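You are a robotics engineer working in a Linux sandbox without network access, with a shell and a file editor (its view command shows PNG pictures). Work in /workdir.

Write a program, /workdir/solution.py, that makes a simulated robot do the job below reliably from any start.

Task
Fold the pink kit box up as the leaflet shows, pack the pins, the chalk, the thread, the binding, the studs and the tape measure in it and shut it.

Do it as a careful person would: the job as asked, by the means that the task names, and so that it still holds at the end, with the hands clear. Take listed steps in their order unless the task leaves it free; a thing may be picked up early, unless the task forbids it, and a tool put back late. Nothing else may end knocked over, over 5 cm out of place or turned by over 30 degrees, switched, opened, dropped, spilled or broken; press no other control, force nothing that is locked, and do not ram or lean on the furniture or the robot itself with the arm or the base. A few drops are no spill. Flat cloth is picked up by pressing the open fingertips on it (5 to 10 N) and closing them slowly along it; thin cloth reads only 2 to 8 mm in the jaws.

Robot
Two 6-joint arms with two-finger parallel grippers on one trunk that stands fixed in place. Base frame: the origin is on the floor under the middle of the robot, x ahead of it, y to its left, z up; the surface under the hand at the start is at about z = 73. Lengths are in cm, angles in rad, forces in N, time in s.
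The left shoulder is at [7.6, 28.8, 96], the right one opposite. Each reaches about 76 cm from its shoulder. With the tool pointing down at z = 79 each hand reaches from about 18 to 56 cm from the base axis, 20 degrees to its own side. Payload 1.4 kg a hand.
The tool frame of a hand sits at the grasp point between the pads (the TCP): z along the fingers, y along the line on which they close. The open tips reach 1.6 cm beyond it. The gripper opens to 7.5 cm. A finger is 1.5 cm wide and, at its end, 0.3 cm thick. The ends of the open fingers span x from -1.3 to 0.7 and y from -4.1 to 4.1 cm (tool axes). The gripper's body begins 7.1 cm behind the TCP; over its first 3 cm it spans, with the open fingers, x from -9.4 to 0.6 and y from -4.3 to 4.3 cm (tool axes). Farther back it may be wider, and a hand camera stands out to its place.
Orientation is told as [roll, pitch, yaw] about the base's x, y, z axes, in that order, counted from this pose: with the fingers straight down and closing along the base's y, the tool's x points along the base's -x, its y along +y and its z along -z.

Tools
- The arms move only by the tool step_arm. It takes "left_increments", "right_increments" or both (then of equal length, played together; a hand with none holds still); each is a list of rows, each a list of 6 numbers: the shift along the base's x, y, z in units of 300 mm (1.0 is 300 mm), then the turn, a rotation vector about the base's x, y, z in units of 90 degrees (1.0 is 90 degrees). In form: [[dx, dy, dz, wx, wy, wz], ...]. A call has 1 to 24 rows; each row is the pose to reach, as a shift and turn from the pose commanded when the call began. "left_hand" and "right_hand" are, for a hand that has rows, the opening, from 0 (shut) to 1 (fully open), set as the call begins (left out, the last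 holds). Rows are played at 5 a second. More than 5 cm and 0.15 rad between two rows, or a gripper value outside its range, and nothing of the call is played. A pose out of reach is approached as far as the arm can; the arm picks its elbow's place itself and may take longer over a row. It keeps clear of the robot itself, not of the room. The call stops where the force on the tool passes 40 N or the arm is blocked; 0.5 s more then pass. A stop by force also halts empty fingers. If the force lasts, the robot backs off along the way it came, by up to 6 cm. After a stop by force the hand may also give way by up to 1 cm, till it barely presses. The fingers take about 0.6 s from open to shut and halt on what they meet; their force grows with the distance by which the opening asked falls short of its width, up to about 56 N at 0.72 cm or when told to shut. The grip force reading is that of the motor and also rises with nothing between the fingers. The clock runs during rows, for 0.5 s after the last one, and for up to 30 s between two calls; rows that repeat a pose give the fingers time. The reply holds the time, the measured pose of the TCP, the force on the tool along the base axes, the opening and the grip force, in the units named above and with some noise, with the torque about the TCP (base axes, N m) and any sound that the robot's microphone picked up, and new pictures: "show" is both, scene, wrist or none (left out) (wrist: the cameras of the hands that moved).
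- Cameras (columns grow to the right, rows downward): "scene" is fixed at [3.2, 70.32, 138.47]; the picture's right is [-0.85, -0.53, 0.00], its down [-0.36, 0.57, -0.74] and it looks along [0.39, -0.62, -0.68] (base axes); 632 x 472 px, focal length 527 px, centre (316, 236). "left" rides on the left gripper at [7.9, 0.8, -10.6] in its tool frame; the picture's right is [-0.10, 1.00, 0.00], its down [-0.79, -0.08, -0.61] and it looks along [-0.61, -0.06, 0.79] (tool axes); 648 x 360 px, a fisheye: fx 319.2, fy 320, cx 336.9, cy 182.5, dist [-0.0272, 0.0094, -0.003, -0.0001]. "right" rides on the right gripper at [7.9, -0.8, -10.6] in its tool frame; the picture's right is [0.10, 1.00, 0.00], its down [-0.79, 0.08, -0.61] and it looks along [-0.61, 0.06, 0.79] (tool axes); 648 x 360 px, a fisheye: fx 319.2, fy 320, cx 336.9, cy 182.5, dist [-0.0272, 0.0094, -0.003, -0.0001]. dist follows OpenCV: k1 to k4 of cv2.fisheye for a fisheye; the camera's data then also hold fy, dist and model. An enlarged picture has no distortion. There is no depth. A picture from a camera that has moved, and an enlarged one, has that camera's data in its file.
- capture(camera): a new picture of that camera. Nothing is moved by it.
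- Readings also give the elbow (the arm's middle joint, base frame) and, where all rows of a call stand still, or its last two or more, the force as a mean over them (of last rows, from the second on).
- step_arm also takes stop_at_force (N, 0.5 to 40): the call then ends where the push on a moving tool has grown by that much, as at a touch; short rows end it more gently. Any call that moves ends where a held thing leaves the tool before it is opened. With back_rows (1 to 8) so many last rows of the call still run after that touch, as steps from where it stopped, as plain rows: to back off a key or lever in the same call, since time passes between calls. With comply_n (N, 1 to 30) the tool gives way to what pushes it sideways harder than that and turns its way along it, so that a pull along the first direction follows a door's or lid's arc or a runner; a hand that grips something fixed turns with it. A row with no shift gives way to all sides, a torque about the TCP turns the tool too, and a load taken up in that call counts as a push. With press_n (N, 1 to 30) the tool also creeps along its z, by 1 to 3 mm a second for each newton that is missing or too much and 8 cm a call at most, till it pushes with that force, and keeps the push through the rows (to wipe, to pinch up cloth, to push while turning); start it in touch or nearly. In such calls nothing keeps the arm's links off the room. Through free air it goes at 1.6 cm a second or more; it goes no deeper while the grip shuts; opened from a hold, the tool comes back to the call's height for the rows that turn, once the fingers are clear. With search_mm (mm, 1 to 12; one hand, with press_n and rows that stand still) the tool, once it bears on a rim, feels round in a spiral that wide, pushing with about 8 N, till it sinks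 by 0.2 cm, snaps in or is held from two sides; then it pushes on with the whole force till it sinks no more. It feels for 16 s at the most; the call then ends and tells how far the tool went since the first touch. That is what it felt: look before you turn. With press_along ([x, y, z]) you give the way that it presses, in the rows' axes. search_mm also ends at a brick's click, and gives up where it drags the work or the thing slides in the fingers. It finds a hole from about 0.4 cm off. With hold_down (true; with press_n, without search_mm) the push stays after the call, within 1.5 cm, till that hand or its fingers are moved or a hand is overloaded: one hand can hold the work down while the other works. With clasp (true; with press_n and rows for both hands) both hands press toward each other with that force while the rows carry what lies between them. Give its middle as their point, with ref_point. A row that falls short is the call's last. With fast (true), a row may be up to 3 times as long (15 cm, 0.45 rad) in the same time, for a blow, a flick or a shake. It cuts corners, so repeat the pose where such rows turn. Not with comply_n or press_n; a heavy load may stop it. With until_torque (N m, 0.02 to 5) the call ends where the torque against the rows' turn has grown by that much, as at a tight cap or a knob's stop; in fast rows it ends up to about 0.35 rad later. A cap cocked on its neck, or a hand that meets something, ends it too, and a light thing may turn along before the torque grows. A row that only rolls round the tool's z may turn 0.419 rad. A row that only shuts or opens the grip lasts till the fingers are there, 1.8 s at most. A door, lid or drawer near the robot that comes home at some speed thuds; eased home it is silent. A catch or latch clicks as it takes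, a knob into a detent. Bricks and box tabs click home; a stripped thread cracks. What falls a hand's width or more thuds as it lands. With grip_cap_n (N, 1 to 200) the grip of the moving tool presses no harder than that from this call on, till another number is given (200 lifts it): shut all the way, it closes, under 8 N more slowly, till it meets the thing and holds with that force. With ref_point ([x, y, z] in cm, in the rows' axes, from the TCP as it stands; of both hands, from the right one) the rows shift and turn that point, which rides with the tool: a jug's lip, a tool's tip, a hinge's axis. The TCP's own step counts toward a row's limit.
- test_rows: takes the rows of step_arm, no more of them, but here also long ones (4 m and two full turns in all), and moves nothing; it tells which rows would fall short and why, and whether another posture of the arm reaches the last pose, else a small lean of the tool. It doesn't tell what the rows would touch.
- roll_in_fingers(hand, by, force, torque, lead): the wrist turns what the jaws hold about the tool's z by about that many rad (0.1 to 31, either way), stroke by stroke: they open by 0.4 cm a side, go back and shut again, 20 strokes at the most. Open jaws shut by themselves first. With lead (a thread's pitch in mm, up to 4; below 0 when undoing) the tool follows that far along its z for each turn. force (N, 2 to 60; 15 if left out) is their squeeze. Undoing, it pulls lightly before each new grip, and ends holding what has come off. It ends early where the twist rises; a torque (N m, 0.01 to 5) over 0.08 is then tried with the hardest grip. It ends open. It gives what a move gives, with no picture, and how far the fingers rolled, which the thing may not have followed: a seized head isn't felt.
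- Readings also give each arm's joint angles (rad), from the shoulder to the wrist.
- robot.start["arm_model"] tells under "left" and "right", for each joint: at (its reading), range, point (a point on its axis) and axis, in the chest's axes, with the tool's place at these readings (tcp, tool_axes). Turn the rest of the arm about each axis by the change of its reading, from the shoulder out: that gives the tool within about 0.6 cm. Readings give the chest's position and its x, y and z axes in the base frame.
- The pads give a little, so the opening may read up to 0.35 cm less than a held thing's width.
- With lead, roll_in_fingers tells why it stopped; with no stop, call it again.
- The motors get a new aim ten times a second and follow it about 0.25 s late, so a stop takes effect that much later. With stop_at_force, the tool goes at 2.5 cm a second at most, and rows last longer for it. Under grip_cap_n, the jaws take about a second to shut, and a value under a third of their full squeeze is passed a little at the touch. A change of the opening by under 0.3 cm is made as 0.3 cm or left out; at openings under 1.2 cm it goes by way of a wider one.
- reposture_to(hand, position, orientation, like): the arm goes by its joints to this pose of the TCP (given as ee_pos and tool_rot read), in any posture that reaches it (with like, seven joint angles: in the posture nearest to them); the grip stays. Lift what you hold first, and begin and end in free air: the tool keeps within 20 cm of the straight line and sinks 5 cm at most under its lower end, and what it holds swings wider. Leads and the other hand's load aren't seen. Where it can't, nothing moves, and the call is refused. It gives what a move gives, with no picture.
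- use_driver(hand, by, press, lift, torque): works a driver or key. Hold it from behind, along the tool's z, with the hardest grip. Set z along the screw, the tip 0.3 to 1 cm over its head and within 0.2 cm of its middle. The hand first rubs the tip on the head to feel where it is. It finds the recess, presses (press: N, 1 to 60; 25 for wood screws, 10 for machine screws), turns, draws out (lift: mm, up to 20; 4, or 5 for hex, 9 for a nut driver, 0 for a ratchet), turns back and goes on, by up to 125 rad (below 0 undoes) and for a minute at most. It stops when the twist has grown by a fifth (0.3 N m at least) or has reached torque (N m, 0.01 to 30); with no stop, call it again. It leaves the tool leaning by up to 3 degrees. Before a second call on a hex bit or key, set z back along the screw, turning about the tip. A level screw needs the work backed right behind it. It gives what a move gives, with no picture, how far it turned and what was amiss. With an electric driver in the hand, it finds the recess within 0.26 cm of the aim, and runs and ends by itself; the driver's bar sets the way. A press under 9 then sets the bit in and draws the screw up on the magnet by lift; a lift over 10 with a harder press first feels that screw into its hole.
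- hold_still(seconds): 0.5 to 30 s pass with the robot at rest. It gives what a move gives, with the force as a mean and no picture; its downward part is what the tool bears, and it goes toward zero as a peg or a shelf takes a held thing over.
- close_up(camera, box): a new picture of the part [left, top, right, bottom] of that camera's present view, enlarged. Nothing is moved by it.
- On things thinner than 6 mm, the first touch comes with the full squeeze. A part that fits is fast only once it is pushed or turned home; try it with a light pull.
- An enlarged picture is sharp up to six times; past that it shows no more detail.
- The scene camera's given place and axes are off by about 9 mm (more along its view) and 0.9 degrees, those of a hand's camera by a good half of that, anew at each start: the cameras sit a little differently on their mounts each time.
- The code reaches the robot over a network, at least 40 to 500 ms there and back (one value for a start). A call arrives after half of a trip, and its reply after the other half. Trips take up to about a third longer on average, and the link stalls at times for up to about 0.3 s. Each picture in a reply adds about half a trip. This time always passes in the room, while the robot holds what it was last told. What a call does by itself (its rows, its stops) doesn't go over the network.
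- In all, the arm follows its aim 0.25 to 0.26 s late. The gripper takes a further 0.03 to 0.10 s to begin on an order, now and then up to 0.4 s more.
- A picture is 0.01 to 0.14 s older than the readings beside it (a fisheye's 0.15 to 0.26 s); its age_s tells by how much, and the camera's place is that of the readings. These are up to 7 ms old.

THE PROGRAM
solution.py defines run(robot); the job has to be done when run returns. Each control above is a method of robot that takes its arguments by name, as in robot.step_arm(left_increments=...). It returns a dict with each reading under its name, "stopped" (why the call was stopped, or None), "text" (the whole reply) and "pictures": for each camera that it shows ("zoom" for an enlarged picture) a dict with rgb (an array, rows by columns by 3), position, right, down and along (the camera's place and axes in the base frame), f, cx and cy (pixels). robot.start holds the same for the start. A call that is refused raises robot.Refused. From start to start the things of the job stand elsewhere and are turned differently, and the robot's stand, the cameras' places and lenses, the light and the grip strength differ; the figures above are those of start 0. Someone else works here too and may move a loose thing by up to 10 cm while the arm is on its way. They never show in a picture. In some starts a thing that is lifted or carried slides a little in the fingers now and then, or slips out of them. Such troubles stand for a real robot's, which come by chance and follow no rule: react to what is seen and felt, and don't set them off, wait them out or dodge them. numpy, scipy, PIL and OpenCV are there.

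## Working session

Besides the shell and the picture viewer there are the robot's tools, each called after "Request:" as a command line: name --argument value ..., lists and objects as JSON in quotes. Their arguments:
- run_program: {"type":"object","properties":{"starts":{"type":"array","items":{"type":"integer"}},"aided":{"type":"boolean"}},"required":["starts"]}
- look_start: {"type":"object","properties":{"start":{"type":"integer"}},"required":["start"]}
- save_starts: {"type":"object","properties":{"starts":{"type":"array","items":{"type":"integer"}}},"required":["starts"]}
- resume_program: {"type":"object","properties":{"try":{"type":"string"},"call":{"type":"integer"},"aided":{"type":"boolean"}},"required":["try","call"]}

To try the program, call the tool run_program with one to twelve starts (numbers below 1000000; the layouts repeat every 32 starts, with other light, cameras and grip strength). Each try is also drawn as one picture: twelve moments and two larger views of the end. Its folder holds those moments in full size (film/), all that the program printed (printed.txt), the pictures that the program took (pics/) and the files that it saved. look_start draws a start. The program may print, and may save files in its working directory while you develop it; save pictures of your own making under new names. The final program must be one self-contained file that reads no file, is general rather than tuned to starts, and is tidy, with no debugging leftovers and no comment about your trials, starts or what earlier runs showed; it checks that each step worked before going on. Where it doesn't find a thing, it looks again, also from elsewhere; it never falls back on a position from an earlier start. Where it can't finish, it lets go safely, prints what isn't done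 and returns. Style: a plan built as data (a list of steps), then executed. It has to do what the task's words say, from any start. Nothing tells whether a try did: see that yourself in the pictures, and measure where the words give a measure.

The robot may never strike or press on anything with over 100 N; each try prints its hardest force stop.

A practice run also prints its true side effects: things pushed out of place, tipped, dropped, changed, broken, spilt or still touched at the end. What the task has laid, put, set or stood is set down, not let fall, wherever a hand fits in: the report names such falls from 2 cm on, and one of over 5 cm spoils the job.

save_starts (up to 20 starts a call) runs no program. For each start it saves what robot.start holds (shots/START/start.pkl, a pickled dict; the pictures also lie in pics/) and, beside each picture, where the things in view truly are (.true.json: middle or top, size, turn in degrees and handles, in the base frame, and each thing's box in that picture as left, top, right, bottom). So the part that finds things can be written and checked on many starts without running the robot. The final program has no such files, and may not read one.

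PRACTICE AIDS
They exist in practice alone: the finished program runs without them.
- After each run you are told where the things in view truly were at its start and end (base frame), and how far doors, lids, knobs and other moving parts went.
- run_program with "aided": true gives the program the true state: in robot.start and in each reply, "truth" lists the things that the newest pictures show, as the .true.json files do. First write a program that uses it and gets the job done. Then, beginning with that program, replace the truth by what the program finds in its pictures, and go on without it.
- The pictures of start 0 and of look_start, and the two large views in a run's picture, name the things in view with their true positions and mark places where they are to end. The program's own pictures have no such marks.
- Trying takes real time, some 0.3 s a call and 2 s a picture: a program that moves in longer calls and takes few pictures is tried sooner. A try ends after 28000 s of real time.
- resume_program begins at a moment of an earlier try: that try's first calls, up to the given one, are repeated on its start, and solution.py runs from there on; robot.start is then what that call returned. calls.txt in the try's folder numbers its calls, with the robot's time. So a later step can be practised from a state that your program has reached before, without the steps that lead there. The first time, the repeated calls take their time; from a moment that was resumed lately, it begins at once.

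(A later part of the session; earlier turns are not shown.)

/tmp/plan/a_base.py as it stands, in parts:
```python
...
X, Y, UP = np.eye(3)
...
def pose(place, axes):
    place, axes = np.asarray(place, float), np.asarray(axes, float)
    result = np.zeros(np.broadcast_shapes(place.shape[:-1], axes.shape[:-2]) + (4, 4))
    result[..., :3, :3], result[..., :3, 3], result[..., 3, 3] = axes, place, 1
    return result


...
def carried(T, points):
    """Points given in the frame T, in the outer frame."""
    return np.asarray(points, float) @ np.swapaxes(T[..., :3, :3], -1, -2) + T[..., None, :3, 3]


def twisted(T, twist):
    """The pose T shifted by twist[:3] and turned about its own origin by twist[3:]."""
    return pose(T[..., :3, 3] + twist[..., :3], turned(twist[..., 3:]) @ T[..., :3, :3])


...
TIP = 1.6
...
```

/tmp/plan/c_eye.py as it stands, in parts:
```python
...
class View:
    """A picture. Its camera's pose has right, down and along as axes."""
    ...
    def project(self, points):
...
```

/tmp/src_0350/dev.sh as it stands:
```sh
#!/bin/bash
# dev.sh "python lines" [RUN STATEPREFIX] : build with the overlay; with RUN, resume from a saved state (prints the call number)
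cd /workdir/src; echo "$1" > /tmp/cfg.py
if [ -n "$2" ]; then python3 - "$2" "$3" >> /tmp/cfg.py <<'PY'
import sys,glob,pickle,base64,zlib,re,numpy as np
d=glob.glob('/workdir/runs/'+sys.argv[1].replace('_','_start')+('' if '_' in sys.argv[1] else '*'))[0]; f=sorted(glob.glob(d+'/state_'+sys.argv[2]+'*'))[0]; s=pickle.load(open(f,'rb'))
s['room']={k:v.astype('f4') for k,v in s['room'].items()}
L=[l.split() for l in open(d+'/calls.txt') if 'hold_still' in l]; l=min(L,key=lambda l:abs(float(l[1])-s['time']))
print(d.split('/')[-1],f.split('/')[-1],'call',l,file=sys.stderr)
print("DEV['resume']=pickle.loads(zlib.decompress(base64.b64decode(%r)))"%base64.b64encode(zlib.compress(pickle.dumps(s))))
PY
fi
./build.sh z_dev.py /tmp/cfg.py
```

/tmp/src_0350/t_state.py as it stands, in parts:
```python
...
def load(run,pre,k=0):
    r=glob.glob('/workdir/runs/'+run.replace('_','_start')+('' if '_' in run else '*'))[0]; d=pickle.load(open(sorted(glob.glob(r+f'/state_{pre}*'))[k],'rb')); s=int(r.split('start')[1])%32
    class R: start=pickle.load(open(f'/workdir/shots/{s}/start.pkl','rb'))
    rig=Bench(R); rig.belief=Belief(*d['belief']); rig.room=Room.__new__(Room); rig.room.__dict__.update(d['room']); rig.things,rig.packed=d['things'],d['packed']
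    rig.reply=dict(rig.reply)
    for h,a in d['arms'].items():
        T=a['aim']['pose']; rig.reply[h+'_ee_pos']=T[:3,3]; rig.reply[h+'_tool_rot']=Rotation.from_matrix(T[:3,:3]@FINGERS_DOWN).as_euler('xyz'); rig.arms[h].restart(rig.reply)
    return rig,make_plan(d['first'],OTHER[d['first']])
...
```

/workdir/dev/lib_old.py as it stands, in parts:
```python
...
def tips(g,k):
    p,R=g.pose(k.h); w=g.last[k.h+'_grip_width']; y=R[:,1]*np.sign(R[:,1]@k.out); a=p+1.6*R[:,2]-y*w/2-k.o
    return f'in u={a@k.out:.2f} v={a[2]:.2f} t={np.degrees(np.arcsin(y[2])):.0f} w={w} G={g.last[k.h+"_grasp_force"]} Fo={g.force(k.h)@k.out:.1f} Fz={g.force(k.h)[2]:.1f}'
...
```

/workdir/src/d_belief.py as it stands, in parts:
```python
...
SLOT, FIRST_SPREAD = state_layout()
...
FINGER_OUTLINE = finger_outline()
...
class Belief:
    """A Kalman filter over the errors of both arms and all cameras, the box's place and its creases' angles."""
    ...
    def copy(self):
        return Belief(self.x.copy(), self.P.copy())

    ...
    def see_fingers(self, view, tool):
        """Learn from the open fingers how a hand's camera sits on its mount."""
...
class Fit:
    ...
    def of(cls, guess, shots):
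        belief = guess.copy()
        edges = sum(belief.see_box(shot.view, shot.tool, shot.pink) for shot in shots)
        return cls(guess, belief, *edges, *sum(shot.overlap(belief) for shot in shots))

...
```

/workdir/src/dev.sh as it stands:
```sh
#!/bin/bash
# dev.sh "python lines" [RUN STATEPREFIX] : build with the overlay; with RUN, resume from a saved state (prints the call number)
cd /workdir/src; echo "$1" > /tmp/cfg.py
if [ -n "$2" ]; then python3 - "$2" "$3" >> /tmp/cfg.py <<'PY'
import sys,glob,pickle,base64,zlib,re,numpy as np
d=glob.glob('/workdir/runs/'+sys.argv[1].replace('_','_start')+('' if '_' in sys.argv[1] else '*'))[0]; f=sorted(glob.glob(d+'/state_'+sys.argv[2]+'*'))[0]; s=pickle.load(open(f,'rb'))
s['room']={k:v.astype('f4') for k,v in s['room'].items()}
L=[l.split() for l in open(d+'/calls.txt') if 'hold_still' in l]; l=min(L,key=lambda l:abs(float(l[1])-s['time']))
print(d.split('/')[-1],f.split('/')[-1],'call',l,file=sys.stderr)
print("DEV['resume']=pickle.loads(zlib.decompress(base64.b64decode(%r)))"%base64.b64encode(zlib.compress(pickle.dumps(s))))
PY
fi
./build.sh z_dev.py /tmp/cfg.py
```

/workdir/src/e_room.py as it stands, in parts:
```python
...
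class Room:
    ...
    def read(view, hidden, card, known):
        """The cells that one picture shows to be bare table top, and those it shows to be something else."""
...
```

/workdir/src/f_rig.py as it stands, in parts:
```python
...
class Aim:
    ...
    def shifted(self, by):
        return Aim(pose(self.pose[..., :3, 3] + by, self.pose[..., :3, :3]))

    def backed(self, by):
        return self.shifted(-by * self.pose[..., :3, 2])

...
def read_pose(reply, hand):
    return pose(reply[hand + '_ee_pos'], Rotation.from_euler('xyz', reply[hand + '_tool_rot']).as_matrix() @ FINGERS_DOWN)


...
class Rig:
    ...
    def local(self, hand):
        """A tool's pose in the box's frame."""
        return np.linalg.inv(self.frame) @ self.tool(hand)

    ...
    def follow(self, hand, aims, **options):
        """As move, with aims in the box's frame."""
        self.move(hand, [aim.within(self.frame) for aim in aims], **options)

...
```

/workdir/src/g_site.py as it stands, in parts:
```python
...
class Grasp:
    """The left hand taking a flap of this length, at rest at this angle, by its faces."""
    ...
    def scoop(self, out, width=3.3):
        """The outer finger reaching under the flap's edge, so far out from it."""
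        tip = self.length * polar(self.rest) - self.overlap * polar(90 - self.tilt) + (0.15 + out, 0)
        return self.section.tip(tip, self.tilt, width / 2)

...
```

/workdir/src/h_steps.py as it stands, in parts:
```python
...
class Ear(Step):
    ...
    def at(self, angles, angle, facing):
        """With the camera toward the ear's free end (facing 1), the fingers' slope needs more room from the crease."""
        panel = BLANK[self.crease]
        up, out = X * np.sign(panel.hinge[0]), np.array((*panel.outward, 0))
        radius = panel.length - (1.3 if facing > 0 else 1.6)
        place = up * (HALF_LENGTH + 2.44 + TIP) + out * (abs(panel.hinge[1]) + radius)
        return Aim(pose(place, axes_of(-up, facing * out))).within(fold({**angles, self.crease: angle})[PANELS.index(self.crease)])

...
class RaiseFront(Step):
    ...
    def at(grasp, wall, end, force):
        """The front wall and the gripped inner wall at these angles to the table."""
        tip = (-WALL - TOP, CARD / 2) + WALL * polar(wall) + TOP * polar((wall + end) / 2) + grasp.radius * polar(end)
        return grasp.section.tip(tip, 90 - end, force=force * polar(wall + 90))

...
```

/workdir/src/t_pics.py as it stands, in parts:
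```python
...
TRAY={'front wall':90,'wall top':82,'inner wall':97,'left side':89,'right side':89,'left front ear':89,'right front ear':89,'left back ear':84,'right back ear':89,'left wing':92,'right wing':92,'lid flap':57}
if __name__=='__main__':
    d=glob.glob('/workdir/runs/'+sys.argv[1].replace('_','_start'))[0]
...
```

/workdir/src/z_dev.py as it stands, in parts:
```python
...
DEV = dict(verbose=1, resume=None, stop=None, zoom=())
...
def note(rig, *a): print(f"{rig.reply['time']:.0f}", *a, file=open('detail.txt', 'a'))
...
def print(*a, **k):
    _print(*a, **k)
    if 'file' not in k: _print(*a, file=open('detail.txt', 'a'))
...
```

View /tmp/a.png

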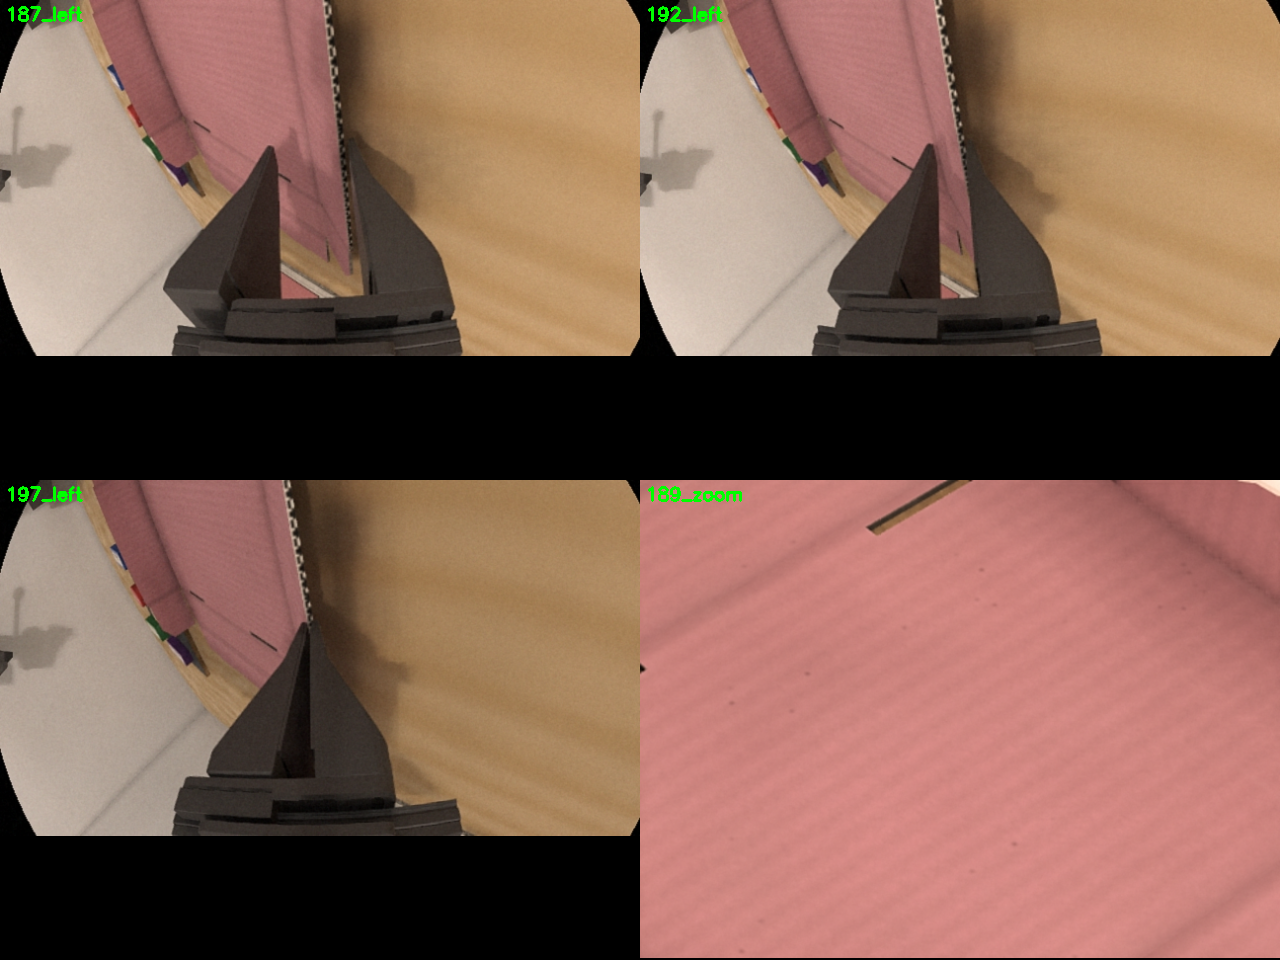

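```bash
cd /workdir; cat src/d_belief.py | sed -n 1,150p; cat > /tmp/probe_take.py <<'E'
DEV.update(stop=34,once=1)
def probe_take(self, rig):
    rig.follow('left', [self.scoop(1.1).backed(3)], pace=1.5, width=3.3, free=True)
    a = self.scoop(1.6)
    for d in (0, .4, .8, 1.2, 1.6, 2.0, 2.5, 3, 1.2, 0):
        rig.follow('left', [a.shifted(-d * UP)], pace=0.5, rest=3)
        T = rig.local('left'); tips = carried(T, [(x, y, TIP) for x in (-0.2, 0.2) for y in (-1.95, 1.95)])
        note(rig, 'probe', d, 'tip z', tips[:, 2].min().round(2), 'aim', carried(a.shifted(-d * UP).pose, [(x, y, TIP) for x in (-0.2, 0.2) for y in (-1.95, 1.95)])[:, 2].min().round(2), np.round(rig.reply['left_wrist_force']))
    raise Stop
Grasp.take = probe_take
E
src/dev.sh "$(cat /tmp/probe_take.py)" 117_147 03_03
```

```text
# ---------------------------------------------------------------- the estimate

def finger_outline():
    """Points, directions and outward sides along the open fingers' edges, as the hand's camera sees them."""
    outer = np.array([(0.6, 0.27, 1.6), (0.6, 0.5, 0.6), (0.6, 0.6, -0.7), (0.6, 1.28, -2.4), (0.6, 2.17, -4.4)])
    inner = np.array([(-0.64, 0.07, 1.6), (-1.34, 0.02, 0.55), (-2.3, 0.06, -0.5), (-3.35, 0.15, -1.65), (-4.6, 0.25, -2.9)])
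    rows = [np.array([a + (b - a) * t + Y * JAWS / 2, unit(b - a), Y * side]) * (1, s, 1)
            for s in (1, -1) for line, side in ((outer, 1), (inner, -1))
            for a, b in zip(line, line[1:]) for t in (0.2, 0.5, 0.8)]
    return np.moveaxis(rows, 1, 0)


def state_layout():
    """Where each unknown lies in the state, and how uncertain it is at first."""
    spreads = {'scene': [0.8] * 3 + [0.015] * 3, 'box': [0.0] * (3 + len(CREASES))}
    for hand in HANDS:
        offsets, sags, base = [0.035] * 6, [0.001, 0.002, 0.005, 0.005], [0.4] * 3 + [0.012] * 2
        spreads[hand] = offsets + sags + base + [0.006] * 3 + [0.003] * 6
        spreads[hand, 'mount'] = [0.5] * 3 + [0.008] * 3
    ends = np.cumsum([len(s) for s in spreads.values()])
    return {key: np.arange(end - len(s), end) for (key, s), end in zip(spreads.items(), ends)}, np.concatenate(list(spreads.values()))


SLOT, FIRST_SPREAD = state_layout()
FIRST_GUESS = np.zeros(len(FIRST_SPREAD))
FIRST_GUESS[[SLOT[hand][6:10] for hand in HANDS]] = 0.001, 0.001, 0.011, 0.011
FINGER_OUTLINE = finger_outline()


def arm_errors(hand, T, about):
    """The twist (rows) about a point that each unknown of an arm (columns) gives to its tool.

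    The unknowns: joint offsets, sag under the arm's weight, the base's shift and tilt, link lengths, joint play.
    """
    tool, points, axes = chain(hand, joints(hand, T))
    turns = np.concatenate([np.cross(axes, about - points), axes], -1)
    links = np.diff(points[1:5], axis=0)
    masses = np.r_[points[1:4] + links / 2, points[4] + np.outer((2, 8), tool[:3, 2])]
    loads = np.triu(dot(axes[1:5, None], np.cross(masses - points[1:5, None], -UP))) @ LINK_MASS * 0.0981
    tilts = np.c_[np.cross([X, Y], about - points[0]), [X, Y]]
    return np.r_[turns, turns[1:5] * loads[:, None], np.eye(3, 6), tilts, links @ np.eye(3, 6), turns].T


@dataclass
class Belief:
    """A Kalman filter over the errors of both arms and all cameras, the box's place and its creases' angles."""
    x: np.ndarray = field(default_factory=FIRST_GUESS.copy)
    P: np.ndarray = field(default_factory=lambda: np.diag(FIRST_SPREAD ** 2))

    def copy(self):
        return Belief(self.x.copy(), self.P.copy())

    @property
    def spot(self):
        return self.x[SLOT['box'][:3]]

    @property
    def angles(self):
        return dict(zip(CREASES, self.x[SLOT['box'][3:]]))

    def frames(self):
        return lying(self.spot) @ fold(self.angles)

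    def reset(self, slots, values, spreads):
        self.x[slots] = values
        self.P[slots], self.P[:, slots] = 0, 0
        self.P[slots, slots] = np.square(spreads)

    def expect(self, angles, spread=6):
        self.reset(SLOT['box'][[3 + CREASES.index(crease) for crease in angles]], list(angles.values()), spread)

    def supposing(self, angles):
        guess = self.copy()
        guess.expect(angles, 8)
        return guess

    def expect_spot(self, spot, shift=1.0, turn=3.0):
        self.reset(SLOT['box'][:3], spot, (shift, shift, turn))

    def loosen(self, shift, turn, bend):
        """The box may have moved, and the creases that have been worked may have given."""
        gives = [0.2 if abs(angle) <= 4 else 2 if 'back ear' in crease else 1 for crease, angle in self.angles.items()]
        self.P[SLOT['box'], SLOT['box']] += np.square([shift, shift, turn, *bend * np.array(gives)])

    def arm_moved(self, hand, travel):
        """The play in the joints changes as they travel."""
        slots, kept = SLOT[hand][-6:], np.exp(-travel / 0.6)
        self.x[slots] *= kept
        self.P[slots] *= kept
        self.P[:, slots] *= kept
        self.P[slots, slots] += (1 - kept ** 2) * FIRST_SPREAD[slots] ** 2

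    def true_tool(self, hand, read):
        return twisted(read, arm_errors(hand, read, read[:3, 3]) @ self.x[SLOT[hand]])

    def read_tool(self, hand, true):
        """What the arm reads when its tool truly is at this pose."""
        read = true
        for _ in range(2):
            read = twisted(true, -arm_errors(hand, read, read[:3, 3]) @ self.x[SLOT[hand]])
        return read

    def camera_errors(self, view, tool):
        """The twist of a camera about its own place, as a linear map of the state."""
        errors = np.zeros((6, len(self.x)))
        if view.camera == 'scene':
            errors[:, SLOT['scene']] = np.eye(6)
        else:
            errors[:, SLOT[view.camera]] = arm_errors(view.camera, tool, view.origin)
            errors[:, SLOT[view.camera, 'mount']] = np.kron(np.eye(2), tool[:3, :3])
        return errors

    def true_view(self, view, tool):
        return replace(view, at=twisted(view.at, self.camera_errors(view, tool) @ self.x))

    def absorb(self, image, predict, mapping, noise, widest=40):
        """Fit the state to edges in an image, from coarse to fine; return which of them agree, and which are in view.

        predict() gives the edges' pixels, normals and slopes by the quantities that mapping draws from the state.
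        """
        start, gain = self.x.copy(), self.P @ mapping.T
        prior = mapping @ gain
        for shrink in (1, 0.6, 0.35, 0.2, 0.1, 0, 0):
            pixels, normals, slopes, blur = predict()
            reach = np.maximum(3, shrink * np.minimum(3.5 * np.sqrt(dot(slopes @ prior, slopes)), widest))
            offsets, found, in_view = find_falls(image, pixels, normals, reach)
            wanted, misses, scale = offsets + slopes @ (mapping @ (self.x - start)), offsets, np.hypot(blur, reach / 3)
            for _ in range(4):
                weights = found / (1 + (misses / scale) ** 2) / (noise * scale) ** 2
                information = slopes.T * weights @ slopes
                blend = np.linalg.inv(np.eye(len(prior)) + information @ prior)
                pull = blend @ (slopes.T * weights @ wanted)
                misses = wanted - slopes @ (prior @ pull)
            self.x = start + gain @ pull
        self.P = self.P - gain @ blend @ information @ gain.T
        self.P = (self.P + self.P.T) / 2
        return found & in_view & (abs(misses) < 1.5 * scale), in_view

    def see_fingers(self, view, tool):
        """Learn from the open fingers how a hand's camera sits on its mount."""
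        slots, seat = SLOT[view.camera, 'mount'], np.linalg.inv(tool) @ view.at
        points = FINGER_OUTLINE[0]

        def predict():
            mounted = replace(view, at=twisted(seat, self.x[slots]))
            pixels, normals = mounted.normals(*FINGER_OUTLINE)
            slopes = mounted.slopes(points, normals)
            return pixels, normals, -np.c_[slopes, np.cross(points - mounted.origin, slopes)], 0

2757 ../solution.py117_start147 state_03_0347.8.pkl call ['145', '347.8', 's', 'hold_still']
```

Request:
resume_program --try "117_start147" --call 145 --aided true

```text
start 147: the program ran to its end; ended at 373 s after 14 calls; force stops 0; side effects: none; picture: runs/119_start147/film.png
truly, at the start (base frame, cm): pink kit box middle [48.1, 23.5, 73.1], turned 43.0 degrees; pins middle [39.0, -13.5, 74.8], turned 74.0 degrees; pink kit box inside top [48.0, 23.7, 73.3], turned 43.0 degrees; chalk middle [50.7, -7.6, 74.7], turned 64.0 degrees; thread middle [55.9, -19.7, 74.8], turned 78.0 degrees; binding middle [59.2, -10.7, 74.8], turned 67.0 degrees; studs middle [42.3, -4.5, 74.8], turned 70.0 degrees; tape measure middle [47.5, -16.4, 74.8], turned 70.0 degrees; small work board middle [49.1, -12.1, 73.4], turned 70.0 degrees; pink kit box left back ear middle [31.4, 22.5, 73.1], turned to 0.0 degrees (shut 90.0, open 0.0); pink kit box left front ear middle [45.8, 6.8, 73.1], turned to -0.0 degrees (shut 90.0, open 0.0); pink kit box left side middle [38.5, 14.7, 73.1], turned to 0.0 degrees (shut 90.0, open 0.0); pink kit box left lid wing middle [25.1, 30.8, 73.1], turned to 0.0 degrees (shut 90.0, open 0.0); pink kit box back wall middle [41.0, 31.3, 73.1], turned to -0.0 degrees (shut 90.0, open 0.0); pink kit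 box lid middle [34.2, 38.8, 73.1], turned to 0.0 degrees (shut 90.0, open 0.0); pink kit box inner wall middle [58.9, 11.7, 73.1], turned to -0.0 degrees (shut 90.0, open 0.0)
truly, at the end (base frame, cm): pink kit box middle [40.7, 20.2, 73.1], turned 77.0 degrees; pins middle [39.0, -13.5, 74.8], turned 74.0 degrees; pink kit box inside top [40.6, 20.2, 73.3], turned 77.0 degrees; chalk middle [50.7, -7.6, 74.7], turned 64.0 degrees; thread middle [55.9, -19.7, 74.8], turned 78.0 degrees; binding middle [59.2, -10.7, 74.8], turned 67.0 degrees; studs middle [42.3, -4.5, 74.8], turned 70.0 degrees; tape measure middle [47.5, -16.4, 74.8], turned 70.0 degrees; pink kit box right side middle [43.6, 32.7, 74.2], turned to 26.1 degrees (shut 90.0, open 0.0); pink kit box right back ear middle [33.3, 35.0, 74.2], turned to 0.1 degrees (shut 90.0, open 0.0); pink kit box right front ear middle [54.0, 30.3, 74.2], turned to 0.3 degrees (shut 90.0, open 0.0); pink kit box back wall middle [30.4, 22.6, 73.2], turned to 0.1 degrees (shut 90.0, open 0.0); pink kit box front wall middle [51.0, 17.8, 73.2], turned to 0.4 degrees (shut 90.0, open 0.0); pink kit box right lid wing middle [23.0, 36.6, 73.2], turned to 0.2 degrees (shut 90.0, open 0.0); pink kit box wall top middle [53.7, 17.2, 73.2], turned to -0.0 degrees (shut 90.0, open 0.0); pink kit box inner wall middle [56.3, 16.6, 73.2], turned to -0.0 degrees (shut 90.0, open 0.0)
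truly, parts that move: pink kit box left back ear turns from 90 (shut) to 0 (open) degrees: 0 at the start, 0 to 0 on the way, 0 at the end; pink kit box left front ear turns from 90 (shut) to 0 (open) degrees: -0 at the start, -0 to -0 on the way, -0 at the end; pink kit box left side turns from 90 (shut) to 0 (open) degrees: 0 at the start, 0 to 0 on the way, 0 at the end; pink kit box left lid wing turns from 90 (shut) to 0 (open) degrees: 0 at the start, 0 to 0 on the way, 0 at the end; pink kit box back wall turns from 90 (shut) to 0 (open) degrees: -0 at the start, -0 to 0.1 on the way, 0.1 at the end; pink kit box lid turns from 90 (shut) to 0 (open) degrees: 0 at the start, 0 to 0 on the way, 0 at the end; pink kit box inner wall turns from 90 (shut) to 0 (open) degrees: -0 at the start, -0 to -0 on the way, -0 at the end; pink kit box right side turns from 90 (shut) to 0 (open) degrees: 26.1 at the start, 26.1 to 26.1 on the way, 26.1 at the end
stopped
cpu 2
```

```bash
cd /workdir; cut -c1-170 runs/119_start147/detail.txt
```

```text
349 == 3 folding the right side ([10.6, 0.0], 1, -10) 2.0
355 see l 0.88 (40,21,78) e[-0.8  0.5  1. ] rs=22/26
359 probe 0 tip z 0.26 aim 0.36 [-0.  0.  1.]
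360 probe 0.4 tip z -0.09 aim -0.04 [-0.  1.  0.]
362 probe 0.8 tip z -0.51 aim -0.44 [-1.  1.  1.]
363 probe 1.2 tip z -0.9 aim -0.84 [-3. -1.  1.]
364 probe 1.6 tip z -1.23 aim -1.24 [-2.  1.  2.]
366 probe 2.0 tip z -1.26 aim -1.64 [-3. -1.  3.]
368 probe 2.5 tip z -1.26 aim -2.14 [-3.  0.  5.]
369 probe 3 tip z -1.32 aim -2.64 [-1.  2.  6.]
371 probe 1.2 tip z -0.95 aim -0.84 [ 2.  1. -1.]
373 probe 0 tip z 0.21 aim 0.36 [ 1.  0. -0.]
stopped
cpu 2
```

```bash
cd /workdir; sed -n 150,257p src/d_belief.py; cat > /tmp/g2.py <<'E'
exec(open('/workdir/src/t_state.py').read())
import re
for d in sorted(glob.glob('/workdir/runs/11[07]_start*'))+sorted(glob.glob('/workdir/runs/104_start*')):
    fs=sorted(glob.glob(d+'/state_03*'))
    if not fs: continue
    x,P=pickle.load(open(fs[0],'rb'))['belief']; t=open(d+'/detail.txt').read()
    rise=[float(r) for r in re.findall(r'rise (-?[\d.]+)',t)]
    pr=len(re.findall('== \d+ lifting',t)); fo=len(re.findall('== \d+ folding',t))
    print(d.split('/')[-1],'L',x[SLOT['left','mount']][:3],np.sqrt(np.diag(P)[SLOT['left','mount']])[:3],'R',x[SLOT['right','mount']][:3],'prise',pr,'fold',fo,'rise',np.round(rise[:6],1))
E
python3 /tmp/g2.py 2>/dev/null
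```

```text
        darkness = np.clip((135 - cv2.GaussianBlur(view.rgb.max(-1).astype(np.float32), (0, 0), 0.7)) / 65, 0, 1)
        self.absorb(darkness, predict, np.eye(len(self.x))[slots], 0.6)

    def see_box(self, view, tool, image):
        """Learn from the card's edges where the box is, how it is folded, and where the camera truly is.

        Return for each panel how many points of its edges agree with the picture, and how many are in view.
        """
        errors, panels = self.camera_errors(view, tool), []
        hinges = np.array([(*BLANK[name].hinge, 0) for name in CREASES])
        axes = np.cross([(*BLANK[name].outward, 0) for name in CREASES], UP)

        def predict():
            true, frames = replace(view, at=twisted(view.at, errors @ self.x)), self.frames()
            chosen, points, pixels, normals = card_edges(true, frames)
            panels[:], slopes = RIM_PANEL[chosen], true.slopes(points, normals)
            pivots = dot(frames[:, :3, :3], np.r_[[0 * UP], hinges][:, None]) + frames[:, :3, 3]
            turns = dot(frames[:, :3, :3], np.r_[[UP], axes][:, None])
            swings = np.radians(dot(np.cross(turns, points[:, None] - pivots), slopes[:, None]))
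            swings[:, 1:] *= RIDES[RIM_PANEL[chosen]]
            by_camera = -np.c_[slopes, np.cross(points - true.origin, slopes)]
            return pixels, normals, np.c_[by_camera, slopes[:, :2], swings], 0.04 * norm(slopes)

        verdicts = self.absorb(image, predict, np.r_[errors, np.eye(len(self.x))[SLOT['box']]], 2.0)
        return np.array([np.bincount(np.array(panels, int), verdict, len(PANELS)) for verdict in verdicts])


@dataclass(frozen=True)
class Shot:
    """A picture, the pose read for the tool that carries its camera, the pixels that the robot hides, and the pink."""
    view: View
    tool: np.ndarray
    hidden: np.ndarray
    pink: np.ndarray

    @cached_property
    def patches(self):
        """The connected patches of pink, numbered from 1."""
        return ndimage.label(self.pink > 0.5)[0]

    @cached_property
    def wood(self):
        red, blue, _ = log_colour(self.view.rgb)
        return (self.pink < 0.5) & (red > 0.05) & (blue < -0.15) & (blue > -0.7)

    def overlap(self, belief):
        """The area where the believed card is pink; and that where it is bare table, or the pink goes on beyond it."""
        true = belief.true_view(self.view, self.tool)
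        drawn = true.silhouette(belief.frames())
        touched = np.bincount(self.patches[drawn], minlength=self.patches.max() + 1) > 20
        pink = touched[self.patches] & (self.patches > 0)
        pixel = (norm(true.origin - (*belief.spot[:2], TABLE)) / true.focal[0]) ** 2
        return pixel * np.array([(drawn & pink).sum(), np.where(drawn, self.wood, pink).sum()])


@dataclass(frozen=True)
class Fit:
    """A guess and what pictures make of it.

    For each panel: how many edge points agree with them and how many show; and the areas that do and do not match.
    """
    guess: Belief
    belief: Belief
    agree: np.ndarray
    shown: np.ndarray
    matched: float
    unmatched: float

    @classmethod
    def of(cls, guess, shots):
        belief = guess.copy()
        edges = sum(belief.see_box(shot.view, shot.tool, shot.pink) for shot in shots)
        return cls(guess, belief, *edges, *sum(shot.overlap(belief) for shot in shots))

    @classmethod
    def best(cls, guesses, shots):
        """The best fit among guesses, of which the first is the likeliest."""
        first, *others = (cls.of(guess, shots) for guess in guesses)
        return max([first] + [fit for fit in others if fit.score > first.score + 3], key=lambda fit: fit.score)

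    @property
    def score(self):
        return 1.6 * self.agree.sum() - 0.6 * self.shown.sum() + 0.3 * (self.matched - self.unmatched)

    @property
    def cover(self):
        return self.matched / max(self.matched + self.unmatched, 30)

    @property
    def share(self):
        return self.agree.sum() / max(self.shown.sum(), 40)

    def holds(self, share, cover, points=0):
        return self.share >= share and self.cover >= cover and self.agree.sum() >= points

    def mended(self, shots, worked):
        """Where the edges of what turns on a worked crease do not agree, try out the angles at which it may have come to rest."""
        fit = self
        for crease, rides in zip(CREASES, RIDES.T):
            if crease in worked and fit.shown[rides].sum() > max(10, 2 * fit.agree[rides].sum()):
                most = max(worked[crease], fit.guess.angles[crease]) + 12
                other = Fit.best([fit.guess.supposing({crease: angle}) for angle in np.arange(most, -5, -14)], shots)
                lead = other.score - fit.score
                agreeing = other.agree[rides].sum() > max(8, np.interp(lead, (20, 60), (0.65, 0.4)) * other.shown[rides].sum())
                if agreeing and lead > 8 and other.belief.angles[crease] < most + 8 and other.holds(0.6, 0.88):
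                    fit = other
        return fit
110_start117 L [0.01 0.18 0.67] [0.02 0.06 0.03] R [ 0.03 -0.23 -0.06] prise 12 fold 6 rise [-0.1 -0.1 -0.  -0.1 -0.1 -0.1]
110_start118 L [ 0.38  0.35 -1.01] [0.02 0.06 0.03] R [ 0.33  0.   -0.77] prise 13 fold 5 rise [-0.  -0.1 -0.1 -0.1  0.1  0. ]
110_start119 L [ 0.2   0.16 -0.71] [0.02 0.06 0.03] R [-0.05  0.31  0.16] prise 16 fold 5 rise [-0.3 -0.2 -0.2 -0.1 -0.2 -0.2]
110_start120 L [-0.25 -0.21  0.51] [0.02 0.05 0.03] R [ 1.02  0.37 -0.22] prise 11 fold 5 rise [-0.2 -0.2 -0.2 -0.2 -0.2 -0.1]
110_start121 L [-0.48  0.32 -0.76] [0.02 0.06 0.03] R [0.1  0.12 0.53] prise 4 fold 2 rise []
110_start122 L [ 0.53 -0.53 -0.32] [0.02 0.07 0.03] R [ 1.22 -0.1  -0.42] prise 11 fold 5 rise [-0.1 -0.1 -0.1 -0.1 -0.2 -0. ]
110_start123 L [0.43 0.07 0.05] [0.02 0.05 0.03] R [-0.41  0.39  0.62] prise 16 fold 6 rise [-0.1 -0.1 -0.1 -0.1 -0.  -0.1]
110_start124 L [ 0.04  0.03 -0.01] [0.02 0.06 0.03] R [-0.36  0.53  0.39] prise 14 fold 5 rise [-0.2 -0.2 -0.2 -0.2 -0.2 -0.1]
110_start125 L [ 0.21  0.34 -0.06] [0.02 0.06 0.03] R [ 0.19  0.03 -0.08] prise 9 fold 5 rise [-0.2 -0.1 -0.1 -0.  -0.1 -0.1]
110_start126 L [ 0.75 -0.44 -0.14] [0.02 0.06 0.04] R [-0.01 -0.29  0.95] prise 11 fold 5 rise [-0.2 -0.2 -0.4 -0.4 -0.2 -0.3]
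110_start127 L [ 0.12  0.18 -0.04] [0.02 0.06 0.03] R [ 0.39 -0.28 -0.07] prise 12 fold 5 rise [-0. -0. -0. -0.  0.  0.]
110_start128 L [-0.83 -0.    0.33] [0.02 0.05 0.03] R [-0.18  0.64 -0.36] prise 25 fold 7 rise [-0.3 -0.2 -0.3 -0.2 -0.2 -0.3]
117_start141 L [ 0.35 -0.05  0.03] [0.02 0.05 0.03] R [-0.81  0.33  0.08] prise 16 fold 7 rise [ 0.7  0.  -0.   0.  -0.  -0. ]
117_start142 L [-0.5   0.36  0.3 ] [0.02 0.06 0.03] R [-0.31  0.14  0.42] prise 14 fold 5 rise [-0.2 -0.1 -0.1 -0.1 -0.  -0.1]
117_start143 L [ 0.59 -0.16  1.1 ] [0.02 0.06 0.03] R [ 0.83  0.16 -0.99] prise 12 fold 5 rise [-0.1 -0.  -0.1 -0.1 -0.  -0.1]
117_start144 L [ 0.01  0.05 -0.54] [0.02 0.06 0.03] R [-0.32 -0.35  0.4 ] prise 10 fold 5 rise [-0.1 -0.  -0.  -0.  -0.  -0. ]
117_start145 L [ 0.57 -0.02  0.2 ] [0.02 0.06 0.03] R [-0.45  0.41 -0.03] prise 12 fold 5 rise [-0.2 -0.2 -0.3 -0.2 -0.1 -0.2]
117_start146 L [ 0.49 -0.63  0.03] [0.02 0.06 0.03] R [-0.28 -0.24  0.49] prise 21 fold 5 rise [-0.4 -0.3 -0.3 -0.4 -0.3 -0.3]
117_start147 L [ 0.78  0.78 -1.3 ] [0.03 0.07 0.05] R [ 0.66 -0.17 -0.34] prise 20 fold 15 rise [-0.  -0.6 -0.1 -0.1  0.   0. ]
117_start148 L [-0.09  0.44  0.31] [0.02 0.05 0.03] R [ 0.27 -0.31  0.43] prise 14 fold 6 rise [-0.2 -0.1 -0.1 -0.1 -0.1 -0.1]
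117_start149 L [ 0.8  -0.3  -0.36] [0.02 0.06 0.03] R [-0.27 -0.19 -0.2 ] prise 12 fold 5 rise [-0.1 -0.1 -0.1 -0.1 -0.1 -0.1]
117_start150 L [-0.26 -0.43  0.14] [0.02 0.05 0.03] R [-0.32 -0.02 -0.26] prise 14 fold 5 rise [-0.1 -0.  -0.1 -0.1 -0.  -0.1]
117_start151 L [-0.27 -0.24 -0.02] [0.02 0.06 0.03] R [0.56 0.25 0.47] prise 18 fold 6 rise [-0.1 -0.  -0.  -0.1 -0.  -0. ]
117_start152 L [-0.08 -0.11  0.25] [0.02 0.05 0.03] R [ 0.71 -0.04 -0.5 ] prise 12 fold 5 rise [-0.1 -0.1 -0.1 -0.1 -0.  -0. ]
104_start105 L [-0.23 -0.3  -0.16] [0.02 0.06 0.03] R [ 0.85 -0.2  -0.07] prise 15 fold 5 rise []
104_start106 L [-0.22  0.07  0.14] [0.02 0.06 0.04] R [ 0.05 -0.23  0.09] prise 15 fold 5 rise []
104_start107 L [-0.29 -0.65  0.72] [0.02 0.06 0.03] R [ 0.55  0.13 -0.18] prise 18 fold 5 rise []
104_start108 L [ 0.17 -0.1  -1.32] [0.02 0.06 0.04] R [-0.8   0.13  1.18] prise 16 fold 5 rise []
104_start109 L [-1.33  0.29  1.1 ] [0.01 0.04 0.03] R [ 0.22  0.36 -1.11] prise 14 fold 5 rise []
104_start111 L [ 0.01 -0.45 -0.23] [0.02 0.06 0.03] R [ 0.31 -0.19  0.13] prise 17 fold 5 rise []
104_start112 L [ 0.13  0.43 -0.19] [0.02 0.06 0.03] R [ 0.24  0.07 -0.21] prise 12 fold 5 rise []
104_start113 L [0.33 0.18 0.2 ] [0.02 0.06 0.03] R [ 1.08 -0.19 -0.36] prise 12 fold 5 rise []
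104_start114 L [-0.27  0.04  1.01] [0.02 0.06 0.03] R [ 0.67  0.13 -0.21] prise 17 fold 5 rise []
104_start115 L [-0.27 -0.34 -0.22] [0.02 0.06 0.03] R [ 0.26 -0.1  -0.32] prise 17 fold 6 rise []
104_start116 L [-0.02  0.12  0.05] [0.02 0.05 0.03] R [ 0.05  0.4  -0.02] prise 18 fold 6 rise []
```

```bash
cd /workdir; cat > /tmp/g3.py <<'E'
exec(open('/workdir/src/t_state.py').read())
import json
d='/workdir/runs/117_start147'
print(sorted(glob.glob(d+'/pics/*'))[:12])
def first(d,hand):
    f=sorted(glob.glob(d+f'/pics/*_{hand}.png'))
    return f
print(first(d,'left')[:3]); print(open(first(d,'left')[1][:-3]+'json').read()[:900])
E
python3 /tmp/g3.py; sed -n 200,287p src/f_rig.py; sed -n 1,124p src/c_eye.py
```

```text
['/workdir/runs/117_start147/pics/000_left.json', '/workdir/runs/117_start147/pics/000_left.png', '/workdir/runs/117_start147/pics/000_right.json', '/workdir/runs/117_start147/pics/000_right.png', '/workdir/runs/117_start147/pics/000_scene.json', '/workdir/runs/117_start147/pics/000_scene.png', '/workdir/runs/117_start147/pics/001_left.json', '/workdir/runs/117_start147/pics/001_left.png', '/workdir/runs/117_start147/pics/002_right.json', '/workdir/runs/117_start147/pics/002_right.png', '/workdir/runs/117_start147/pics/003_scene.json', '/workdir/runs/117_start147/pics/003_scene.png']
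['/workdir/runs/117_start147/pics/000_left.png', '/workdir/runs/117_start147/pics/001_left.png', '/workdir/runs/117_start147/pics/004_left.png']
{"position": [17.12, 11.98, 112.51], "right": [0.0999, 0.995, 0.0022], "down": [0.7845, -0.0802, 0.6149], "along": [0.6121, -0.0598, -0.7886], "f": 319.2, "cx": 336.9, "cy": 182.5, "fy": 320.0, "dist": [-0.0272, 0.0094, -0.003, -0.0001], "model": "fisheye", "age_s": 0.176}
        def raised(q, reach, height):
            ahead = np.array([np.cos(q[0]), -SIGN[hand] * np.sin(q[0]), 0])
            place = SHOULDER[hand] * (1, 1, 0) + reach * ahead + height * UP
            return np.r_[joints(hand, pose(place, axes_of(-UP, -ahead)))[:5], q[5]]

        def lifted(height, back=0):
            return [joints(hand, Aim(T).backed(back).shifted(height * UP).pose) for T in (self.tool(hand), goal)]

        highs = (30, 86), (30, 93), (24, 93), (24, 102), (30, 106)
        detours = [[], lifted(4), lifted(9), lifted(2, 8)] + [[raised((start + end) / 2, *high)] for high in highs]
        detours += [[first, raised(first, *high), raised(last, *high), last] for first, last in (lifted(3), lifted(2, 8)) for high in highs]
        best = None
        for detour in detours:
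            stops = [start, *detour, end]
            q = np.concatenate([np.linspace(a, b, int(abs(b - a).max() / 0.07) + 2)[1:] for a, b in zip(stops, stops[1:])])
            path = chain(hand, np.r_[[start], q])[0]
            gaps = self.clearances(hand, path)
            gaps[2] -= floor
            ends = gaps[:, [0, -1], None] - 0.3
            away = norm(path[:, :3, 3] - path[[0, -1], None, :3, 3])
            wanted = np.maximum(np.minimum(ends.min(1), 2), np.minimum((ends + 0.3 * away).min(1), 0.5))
            comfort = np.clip(wanted - gaps, 0, np.maximum(wanted - 0.5, 0))
            spare = min((gaps - wanted + 0.7 * comfort).min(), 30 * joint_room(q[:-1] - offsets).min(initial=1))
            if best is None or spare > best[0]:
                best = spare, [Aim(T) for T in path[1:]]
            if spare >= 0:
                break
        return best

    def fly(self, hand, goal, width=None, floor=0):
        spare, path = self.flight(hand, goal, floor)
        if spare < -1.5:
            raise Trouble(f'no free way for the {hand} arm')
        self.move(hand, path, width=width, rest=2, free=True)

    def parked(self, hand):
        return norm(twist_to(self.tool(hand), PARKED[hand])[:3]) < 5

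    def park(self, hand):
        """Take an arm out of the way, after the other one if that is idle and hinders it."""
        if self.parked(hand):
            return
        if not self.parked(OTHER[hand]) and not self.arms[OTHER[hand]].aim.force.any():
            own, other = (self.flight(arm, PARKED[arm], 0)[0] for arm in (hand, OTHER[hand]))
            if own < min(0, other):
                self.fly(OTHER[hand], PARKED[OTHER[hand]])
        self.fly(hand, PARKED[hand])

    def picture(self, camera):
        view = View.of(camera, self.call('capture', camera=camera)['pictures'][camera])
        tool = None if camera == 'scene' else read_pose(self.reply, camera)
        true = self.belief.true_view(view, tool)
        hidden = np.any([true.fingers(self.tool(hand), self.width(hand)) if hand == camera
                         else true.cover(arm_balls(hand, self.tool(hand)), ARM_RADII) for hand in HANDS], 0)
        return Shot(view, tool, hidden, np.where(hidden, np.nan, pinkness(view.rgb)))

    @staticmethod
    def search(priors, shots):
        """The best fit of the box to these pictures, wherever it lies, if it is folded as in one of the priors."""
        guesses = []
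        for prior, shot in product(priors, shots):
            near = prior.spot[:2] if prior.spot.any() else np.array([40.0, 0])
            for spot in likely_spots(prior.true_view(shot.view, shot.tool), shot.pink, prior.angles, near):
                guesses.append(prior.copy())
                guesses[-1].expect_spot(spot)
        return Fit.best(sorted(guesses, key=lambda guess: sum(shot.overlap(guess) for shot in shots) @ (-1, 1))[:8], shots)

    def see(self, shots, doubts=()):
        """Measure the box, also trying out other angles (doubts) for some creases. Return how far it had shifted."""
        before = self.belief.copy()
        before.loosen(0.15, 0.4, 1.5)
        guesses = [before] + [before.supposing(doubt) for doubt in doubts]
        fit = Fit.best(guesses, shots).mended(shots, self.worked)
        if not fit.holds(0.65, 0.85):
            shots = [self.picture('scene')] + [shot for shot in shots if shot.view.camera != 'scene']
            for guess in guesses:
                guess.loosen(0.5, 1.5, 3)
            fit = Fit.best(guesses, shots).mended(shots, self.worked)
        if not fit.holds(0.65, 0.85):
            found = self.search(guesses, shots).mended(shots, self.worked)
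            fit = found if found.holds(0.6, 0.88, 100) and found.score > fit.score else fit
        if not fit.holds(0.5, 0.82):
            raise Trouble('the box is not to be made out')
        self.belief = fit.belief
        return norm(self.belief.spot[:2] - before.spot[:2]) + 0.25 * abs(wrap(self.belief.spot[2] - before.spot[2]))

    def look(self, *cameras, doubts=()):
        return self.see([self.picture(camera) for camera in cameras], doubts)

# ---------------------------------------------------------------- pictures

@dataclass(frozen=True)
class View:
    """A picture. Its camera's pose has right, down and along as axes."""
    camera: str
    rgb: np.ndarray
    at: np.ndarray
    focal: np.ndarray
    centre: np.ndarray
    fisheye: np.ndarray

    @classmethod
    def of(cls, camera, picture):
        axes = np.stack([picture[key] for key in ('right', 'down', 'along')], -1)
        return cls(camera, picture['rgb'], pose(picture['position'], Rotation.from_matrix(axes).as_matrix()),
                   np.array([picture['f'], picture.get('fy', picture['f'])]), np.array([picture['cx'], picture['cy']]),
                   np.array(picture['dist'] if picture.get('model') == 'fisheye' else []))

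    @property
    def origin(self):
        return self.at[:3, 3]

    def project(self, points):
        local = (points - self.origin) @ self.at[:3, :3]
        if len(self.fisheye):
            radius = norm(local[..., :2]) + 1e-9
            angle = np.arctan2(radius, local[..., 2])
            scale = np.where(angle < 1.02, angle * np.polyval([*self.fisheye[::-1], 1], angle ** 2), 10) / radius
        else:
            scale = 1 / np.maximum(local[..., 2], 1e-3)
        return self.centre + self.focal * local[..., :2] * scale[..., None]

    def shows(self, pixels):
        return ((pixels > 3) & (pixels < np.array(self.rgb.shape[1::-1]) - 4)).all(-1)

    def slopes(self, points, normals):
        """How fast the points' pixels move along the normals when the points move."""
        moved = self.project(points[:, None] + 0.01 * np.eye(3)) - self.project(points)[:, None]
        return dot(moved, normals[:, None]) / 0.01

    def normals(self, points, along, toward):
        """The pixels of points on edges, and the edges' normals in the picture, on the side of toward."""
        pixels = self.project(points)
        normals = unit(self.project(points + 0.05 * along) - pixels)[:, ::-1] * (1, -1)
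        return pixels, normals * np.sign(dot(self.project(points + 0.05 * toward) - pixels, normals))[:, None]

    def cover(self, middles, radii):
        """A mask of the pixels that these balls cover."""
        mask = np.zeros(self.rgb.shape[:2], np.uint8)
        for pixel, middle, radius in zip(self.project(middles), middles, radii):
            if abs(pixel).max() < 3000:
                size = self.focal[0] * radius / max(norm(middle - self.origin), radius)
                cv2.circle(mask, tuple(int(v) for v in pixel), int(size), 1, -1)
        return mask > 0

    def silhouette(self, frames):
        """A mask of the pixels that the card covers."""
        mask, pixels = np.zeros(self.rgb.shape[:2], np.uint8), self.project(rim_points(frames)).clip(-5000, 5000)
        for panel in range(len(PANELS)):
            cv2.fillPoly(mask, [pixels[RIM_PANEL == panel][::2].round().astype(np.int32)], 1)
        return mask > 0

    def fingers(self, tool, width):
        """A mask of the pixels that the fingers of the camera's own hand cover."""
        mask = np.zeros(self.rgb.shape[:2], np.uint8)
        slices = self.project(carried(tool, [finger_slice(height, width) for height in np.linspace(0, 6.6, 7)]))
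        for finger in np.concatenate([slices[:-1], slices[1:]], 2).reshape(-1, 8, 2):
            cv2.fillConvexPoly(mask, cv2.convexHull(finger.astype(np.int32)), 1)
        return cv2.dilate(mask, np.ones((9, 9))) > 0


def sample(image, pixels):
    return ndimage.map_coordinates(image, [pixels[..., 1], pixels[..., 0]], order=1, cval=np.nan)


def log_colour(rgb):
    """Per pixel: log(red / green), log(blue / green) and the log of the brightest channel."""
    logs = np.log(cv2.GaussianBlur(rgb.astype(np.float32), (0, 0), 0.7) + 6)
    return logs[..., 0] - logs[..., 1], logs[..., 2] - logs[..., 1], logs.max(-1)


def pinkness(rgb):
    """1 on the card's printed faces, 0 on other things, and NaN on the dark gripper and board."""
    red, blue, bright = log_colour(rgb)
    card = (red > 0.26) & (red < 0.7) & (abs(blue) < 0.14) & (bright > 4.6)
    red0, blue0 = (min(np.median(red[card]), 0.45), np.median(blue[card])) if card.sum() > 800 else (0.38, -0.01)
    red, blue = red - red0, blue - blue0
    pink = np.clip(np.minimum.reduce([1 + red / 0.28, 1 + blue / 0.32, (0.85 - red) / 0.3, (0.5 - blue) / 0.3]), 0, 1)
    dark = ndimage.binary_opening((bright < 4.65) & (pink < 0.5) & (blue > -0.2), np.ones((9, 9)))
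    return np.where(ndimage.binary_dilation(dark, np.ones((7, 7))), np.nan, pink).astype(np.float32)


def find_falls(image, pixels, normals, reach):
    """Along each normal, within its reach: where the image falls, whether it does, and whether that is in view."""
    steps = np.arange(-np.ceil(reach.max(initial=1)) - 2, np.ceil(reach.max(initial=1)) + 2.1, 0.5)
    lines = pixels[:, None] + normals[:, None] * steps[:, None]
    values = np.mean([sample(image, lines + k * normals[:, None, ::-1] * (1, -1)) for k in (-2, 0, 2)], 0)
    windows = np.lib.stride_tricks.sliding_window_view(values, 9, 1)
    falls = windows[..., :3].mean(-1) - windows[..., -3:].mean(-1)
    in_view = np.isfinite(falls[:, falls.shape[1] // 2])
    away = abs(steps[4:-4]) / reach[:, None]
    falls = np.where(away <= 1, np.nan_to_num(falls), 0)
    rows, best = np.arange(len(pixels)), (falls * (1 - 0.4 * away ** 2)).argmax(1)
    window = np.nan_to_num(windows[rows, best])
    high, low = window[:, :2].mean(1, keepdims=True), window[:, -2:].mean(1, keepdims=True)
    offsets = steps[best] - 0.25 + 0.5 * np.clip((window - low) / (high - low + 1e-6), 0, 1).sum(1)
    return offsets, falls[rows, best] > 0.4, in_view


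def card_edges(view, frames):
    """The rim points at which pink should meet something else: which, where, their pixels and normals."""
    chosen = np.flatnonzero(view.shows(view.project(rim_points(frames))))
    points = rim_points(frames, chosen)
    along = dot(frames[RIM_PANEL[chosen], :3, :3], RIMS[chosen, None, 4:])
    rays = unit(points - view.origin)
    across = np.cross(rays, along)
    beside = rays + np.array([0.4, 2, -0.4, -2])[:, None, None] * unit(across) / view.focal[0]
    pink = hits_pink(frames, view.origin, beside.reshape(-1, 3)).reshape(4, -1)
    keep = (pink[0] == pink[1]) & (pink[2] == pink[3]) & (pink[0] != pink[2]) & (norm(across) > 0.25)
    outward = unit(across) * np.where(pink[0], -1, 1)[:, None]
    return (chosen[keep], points[keep], *view.normals(points[keep], along[keep], outward[keep]))
```

```bash
cd /workdir; cat > /tmp/g4.py <<'E'
exec(open('/workdir/src/t_state.py').read())
import json
def fview(d,hand,k=None):
    f=d+f'/pics/{k or dict(left="001",right="002")[hand]}_{hand}.png'; j=json.load(open(f[:-3]+'json')); j['rgb']=cv2.imread(f)[...,::-1].copy()
    v=View.of(hand,j)
    # nominal seat
    s=1 if hand=='left' else -1
    seat=pose(np.array([7.9,.8*s,-10.6]),Rotation.from_matrix(np.array([[-.1*s,1,0],[-.79,-.08*s,-.61],[-.61,-.06*s,.79]]).T).as_matrix())
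    return v,seat
if __name__=='__main__':
  ims=[]
  for run,hand in (('117_start147','left'),('104_start108','left')):
    d='/workdir/runs/'+run; v,seat=fview(d,hand); st=pickle.load(open('/workdir/shots/0/start.pkl','rb')); seat=np.linalg.inv(read_pose(st,hand))@View.of(hand,st['pictures'][hand]).at
    b=Belief(); b.see_fingers(v,v.at@np.linalg.inv(seat)); m=b.x[SLOT[hand,'mount']]; print(m[:3],np.degrees(m[3:]),np.sqrt(np.diag(b.P)[SLOT[hand,'mount']])[:3])
    im=cv2.resize(v.rgb[...,::-1],None,fx=2,fy=2,interpolation=cv2.INTER_CUBIC)
    for T,c in ((seat,(0,0,255)),(twisted(seat,m),(0,255,0))):
        for p in replace(v,at=T).project(FINGER_OUTLINE[0]): cv2.circle(im,tuple((2*p+.5).round().astype(int)),2,c,-1)
    ims.append(im[180:])
  cv2.imwrite('/tmp/a.png',np.vstack(ims))
E
python3 /tmp/g4.py
```

```text
[ 0.73  0.66 -1.63] [ 0.47 -0.38 -0.56] [0.08 0.12 0.08]
[ 0.17 -0.1  -1.28] [ 0.15 -0.05  0.23] [0.06 0.11 0.05]
```

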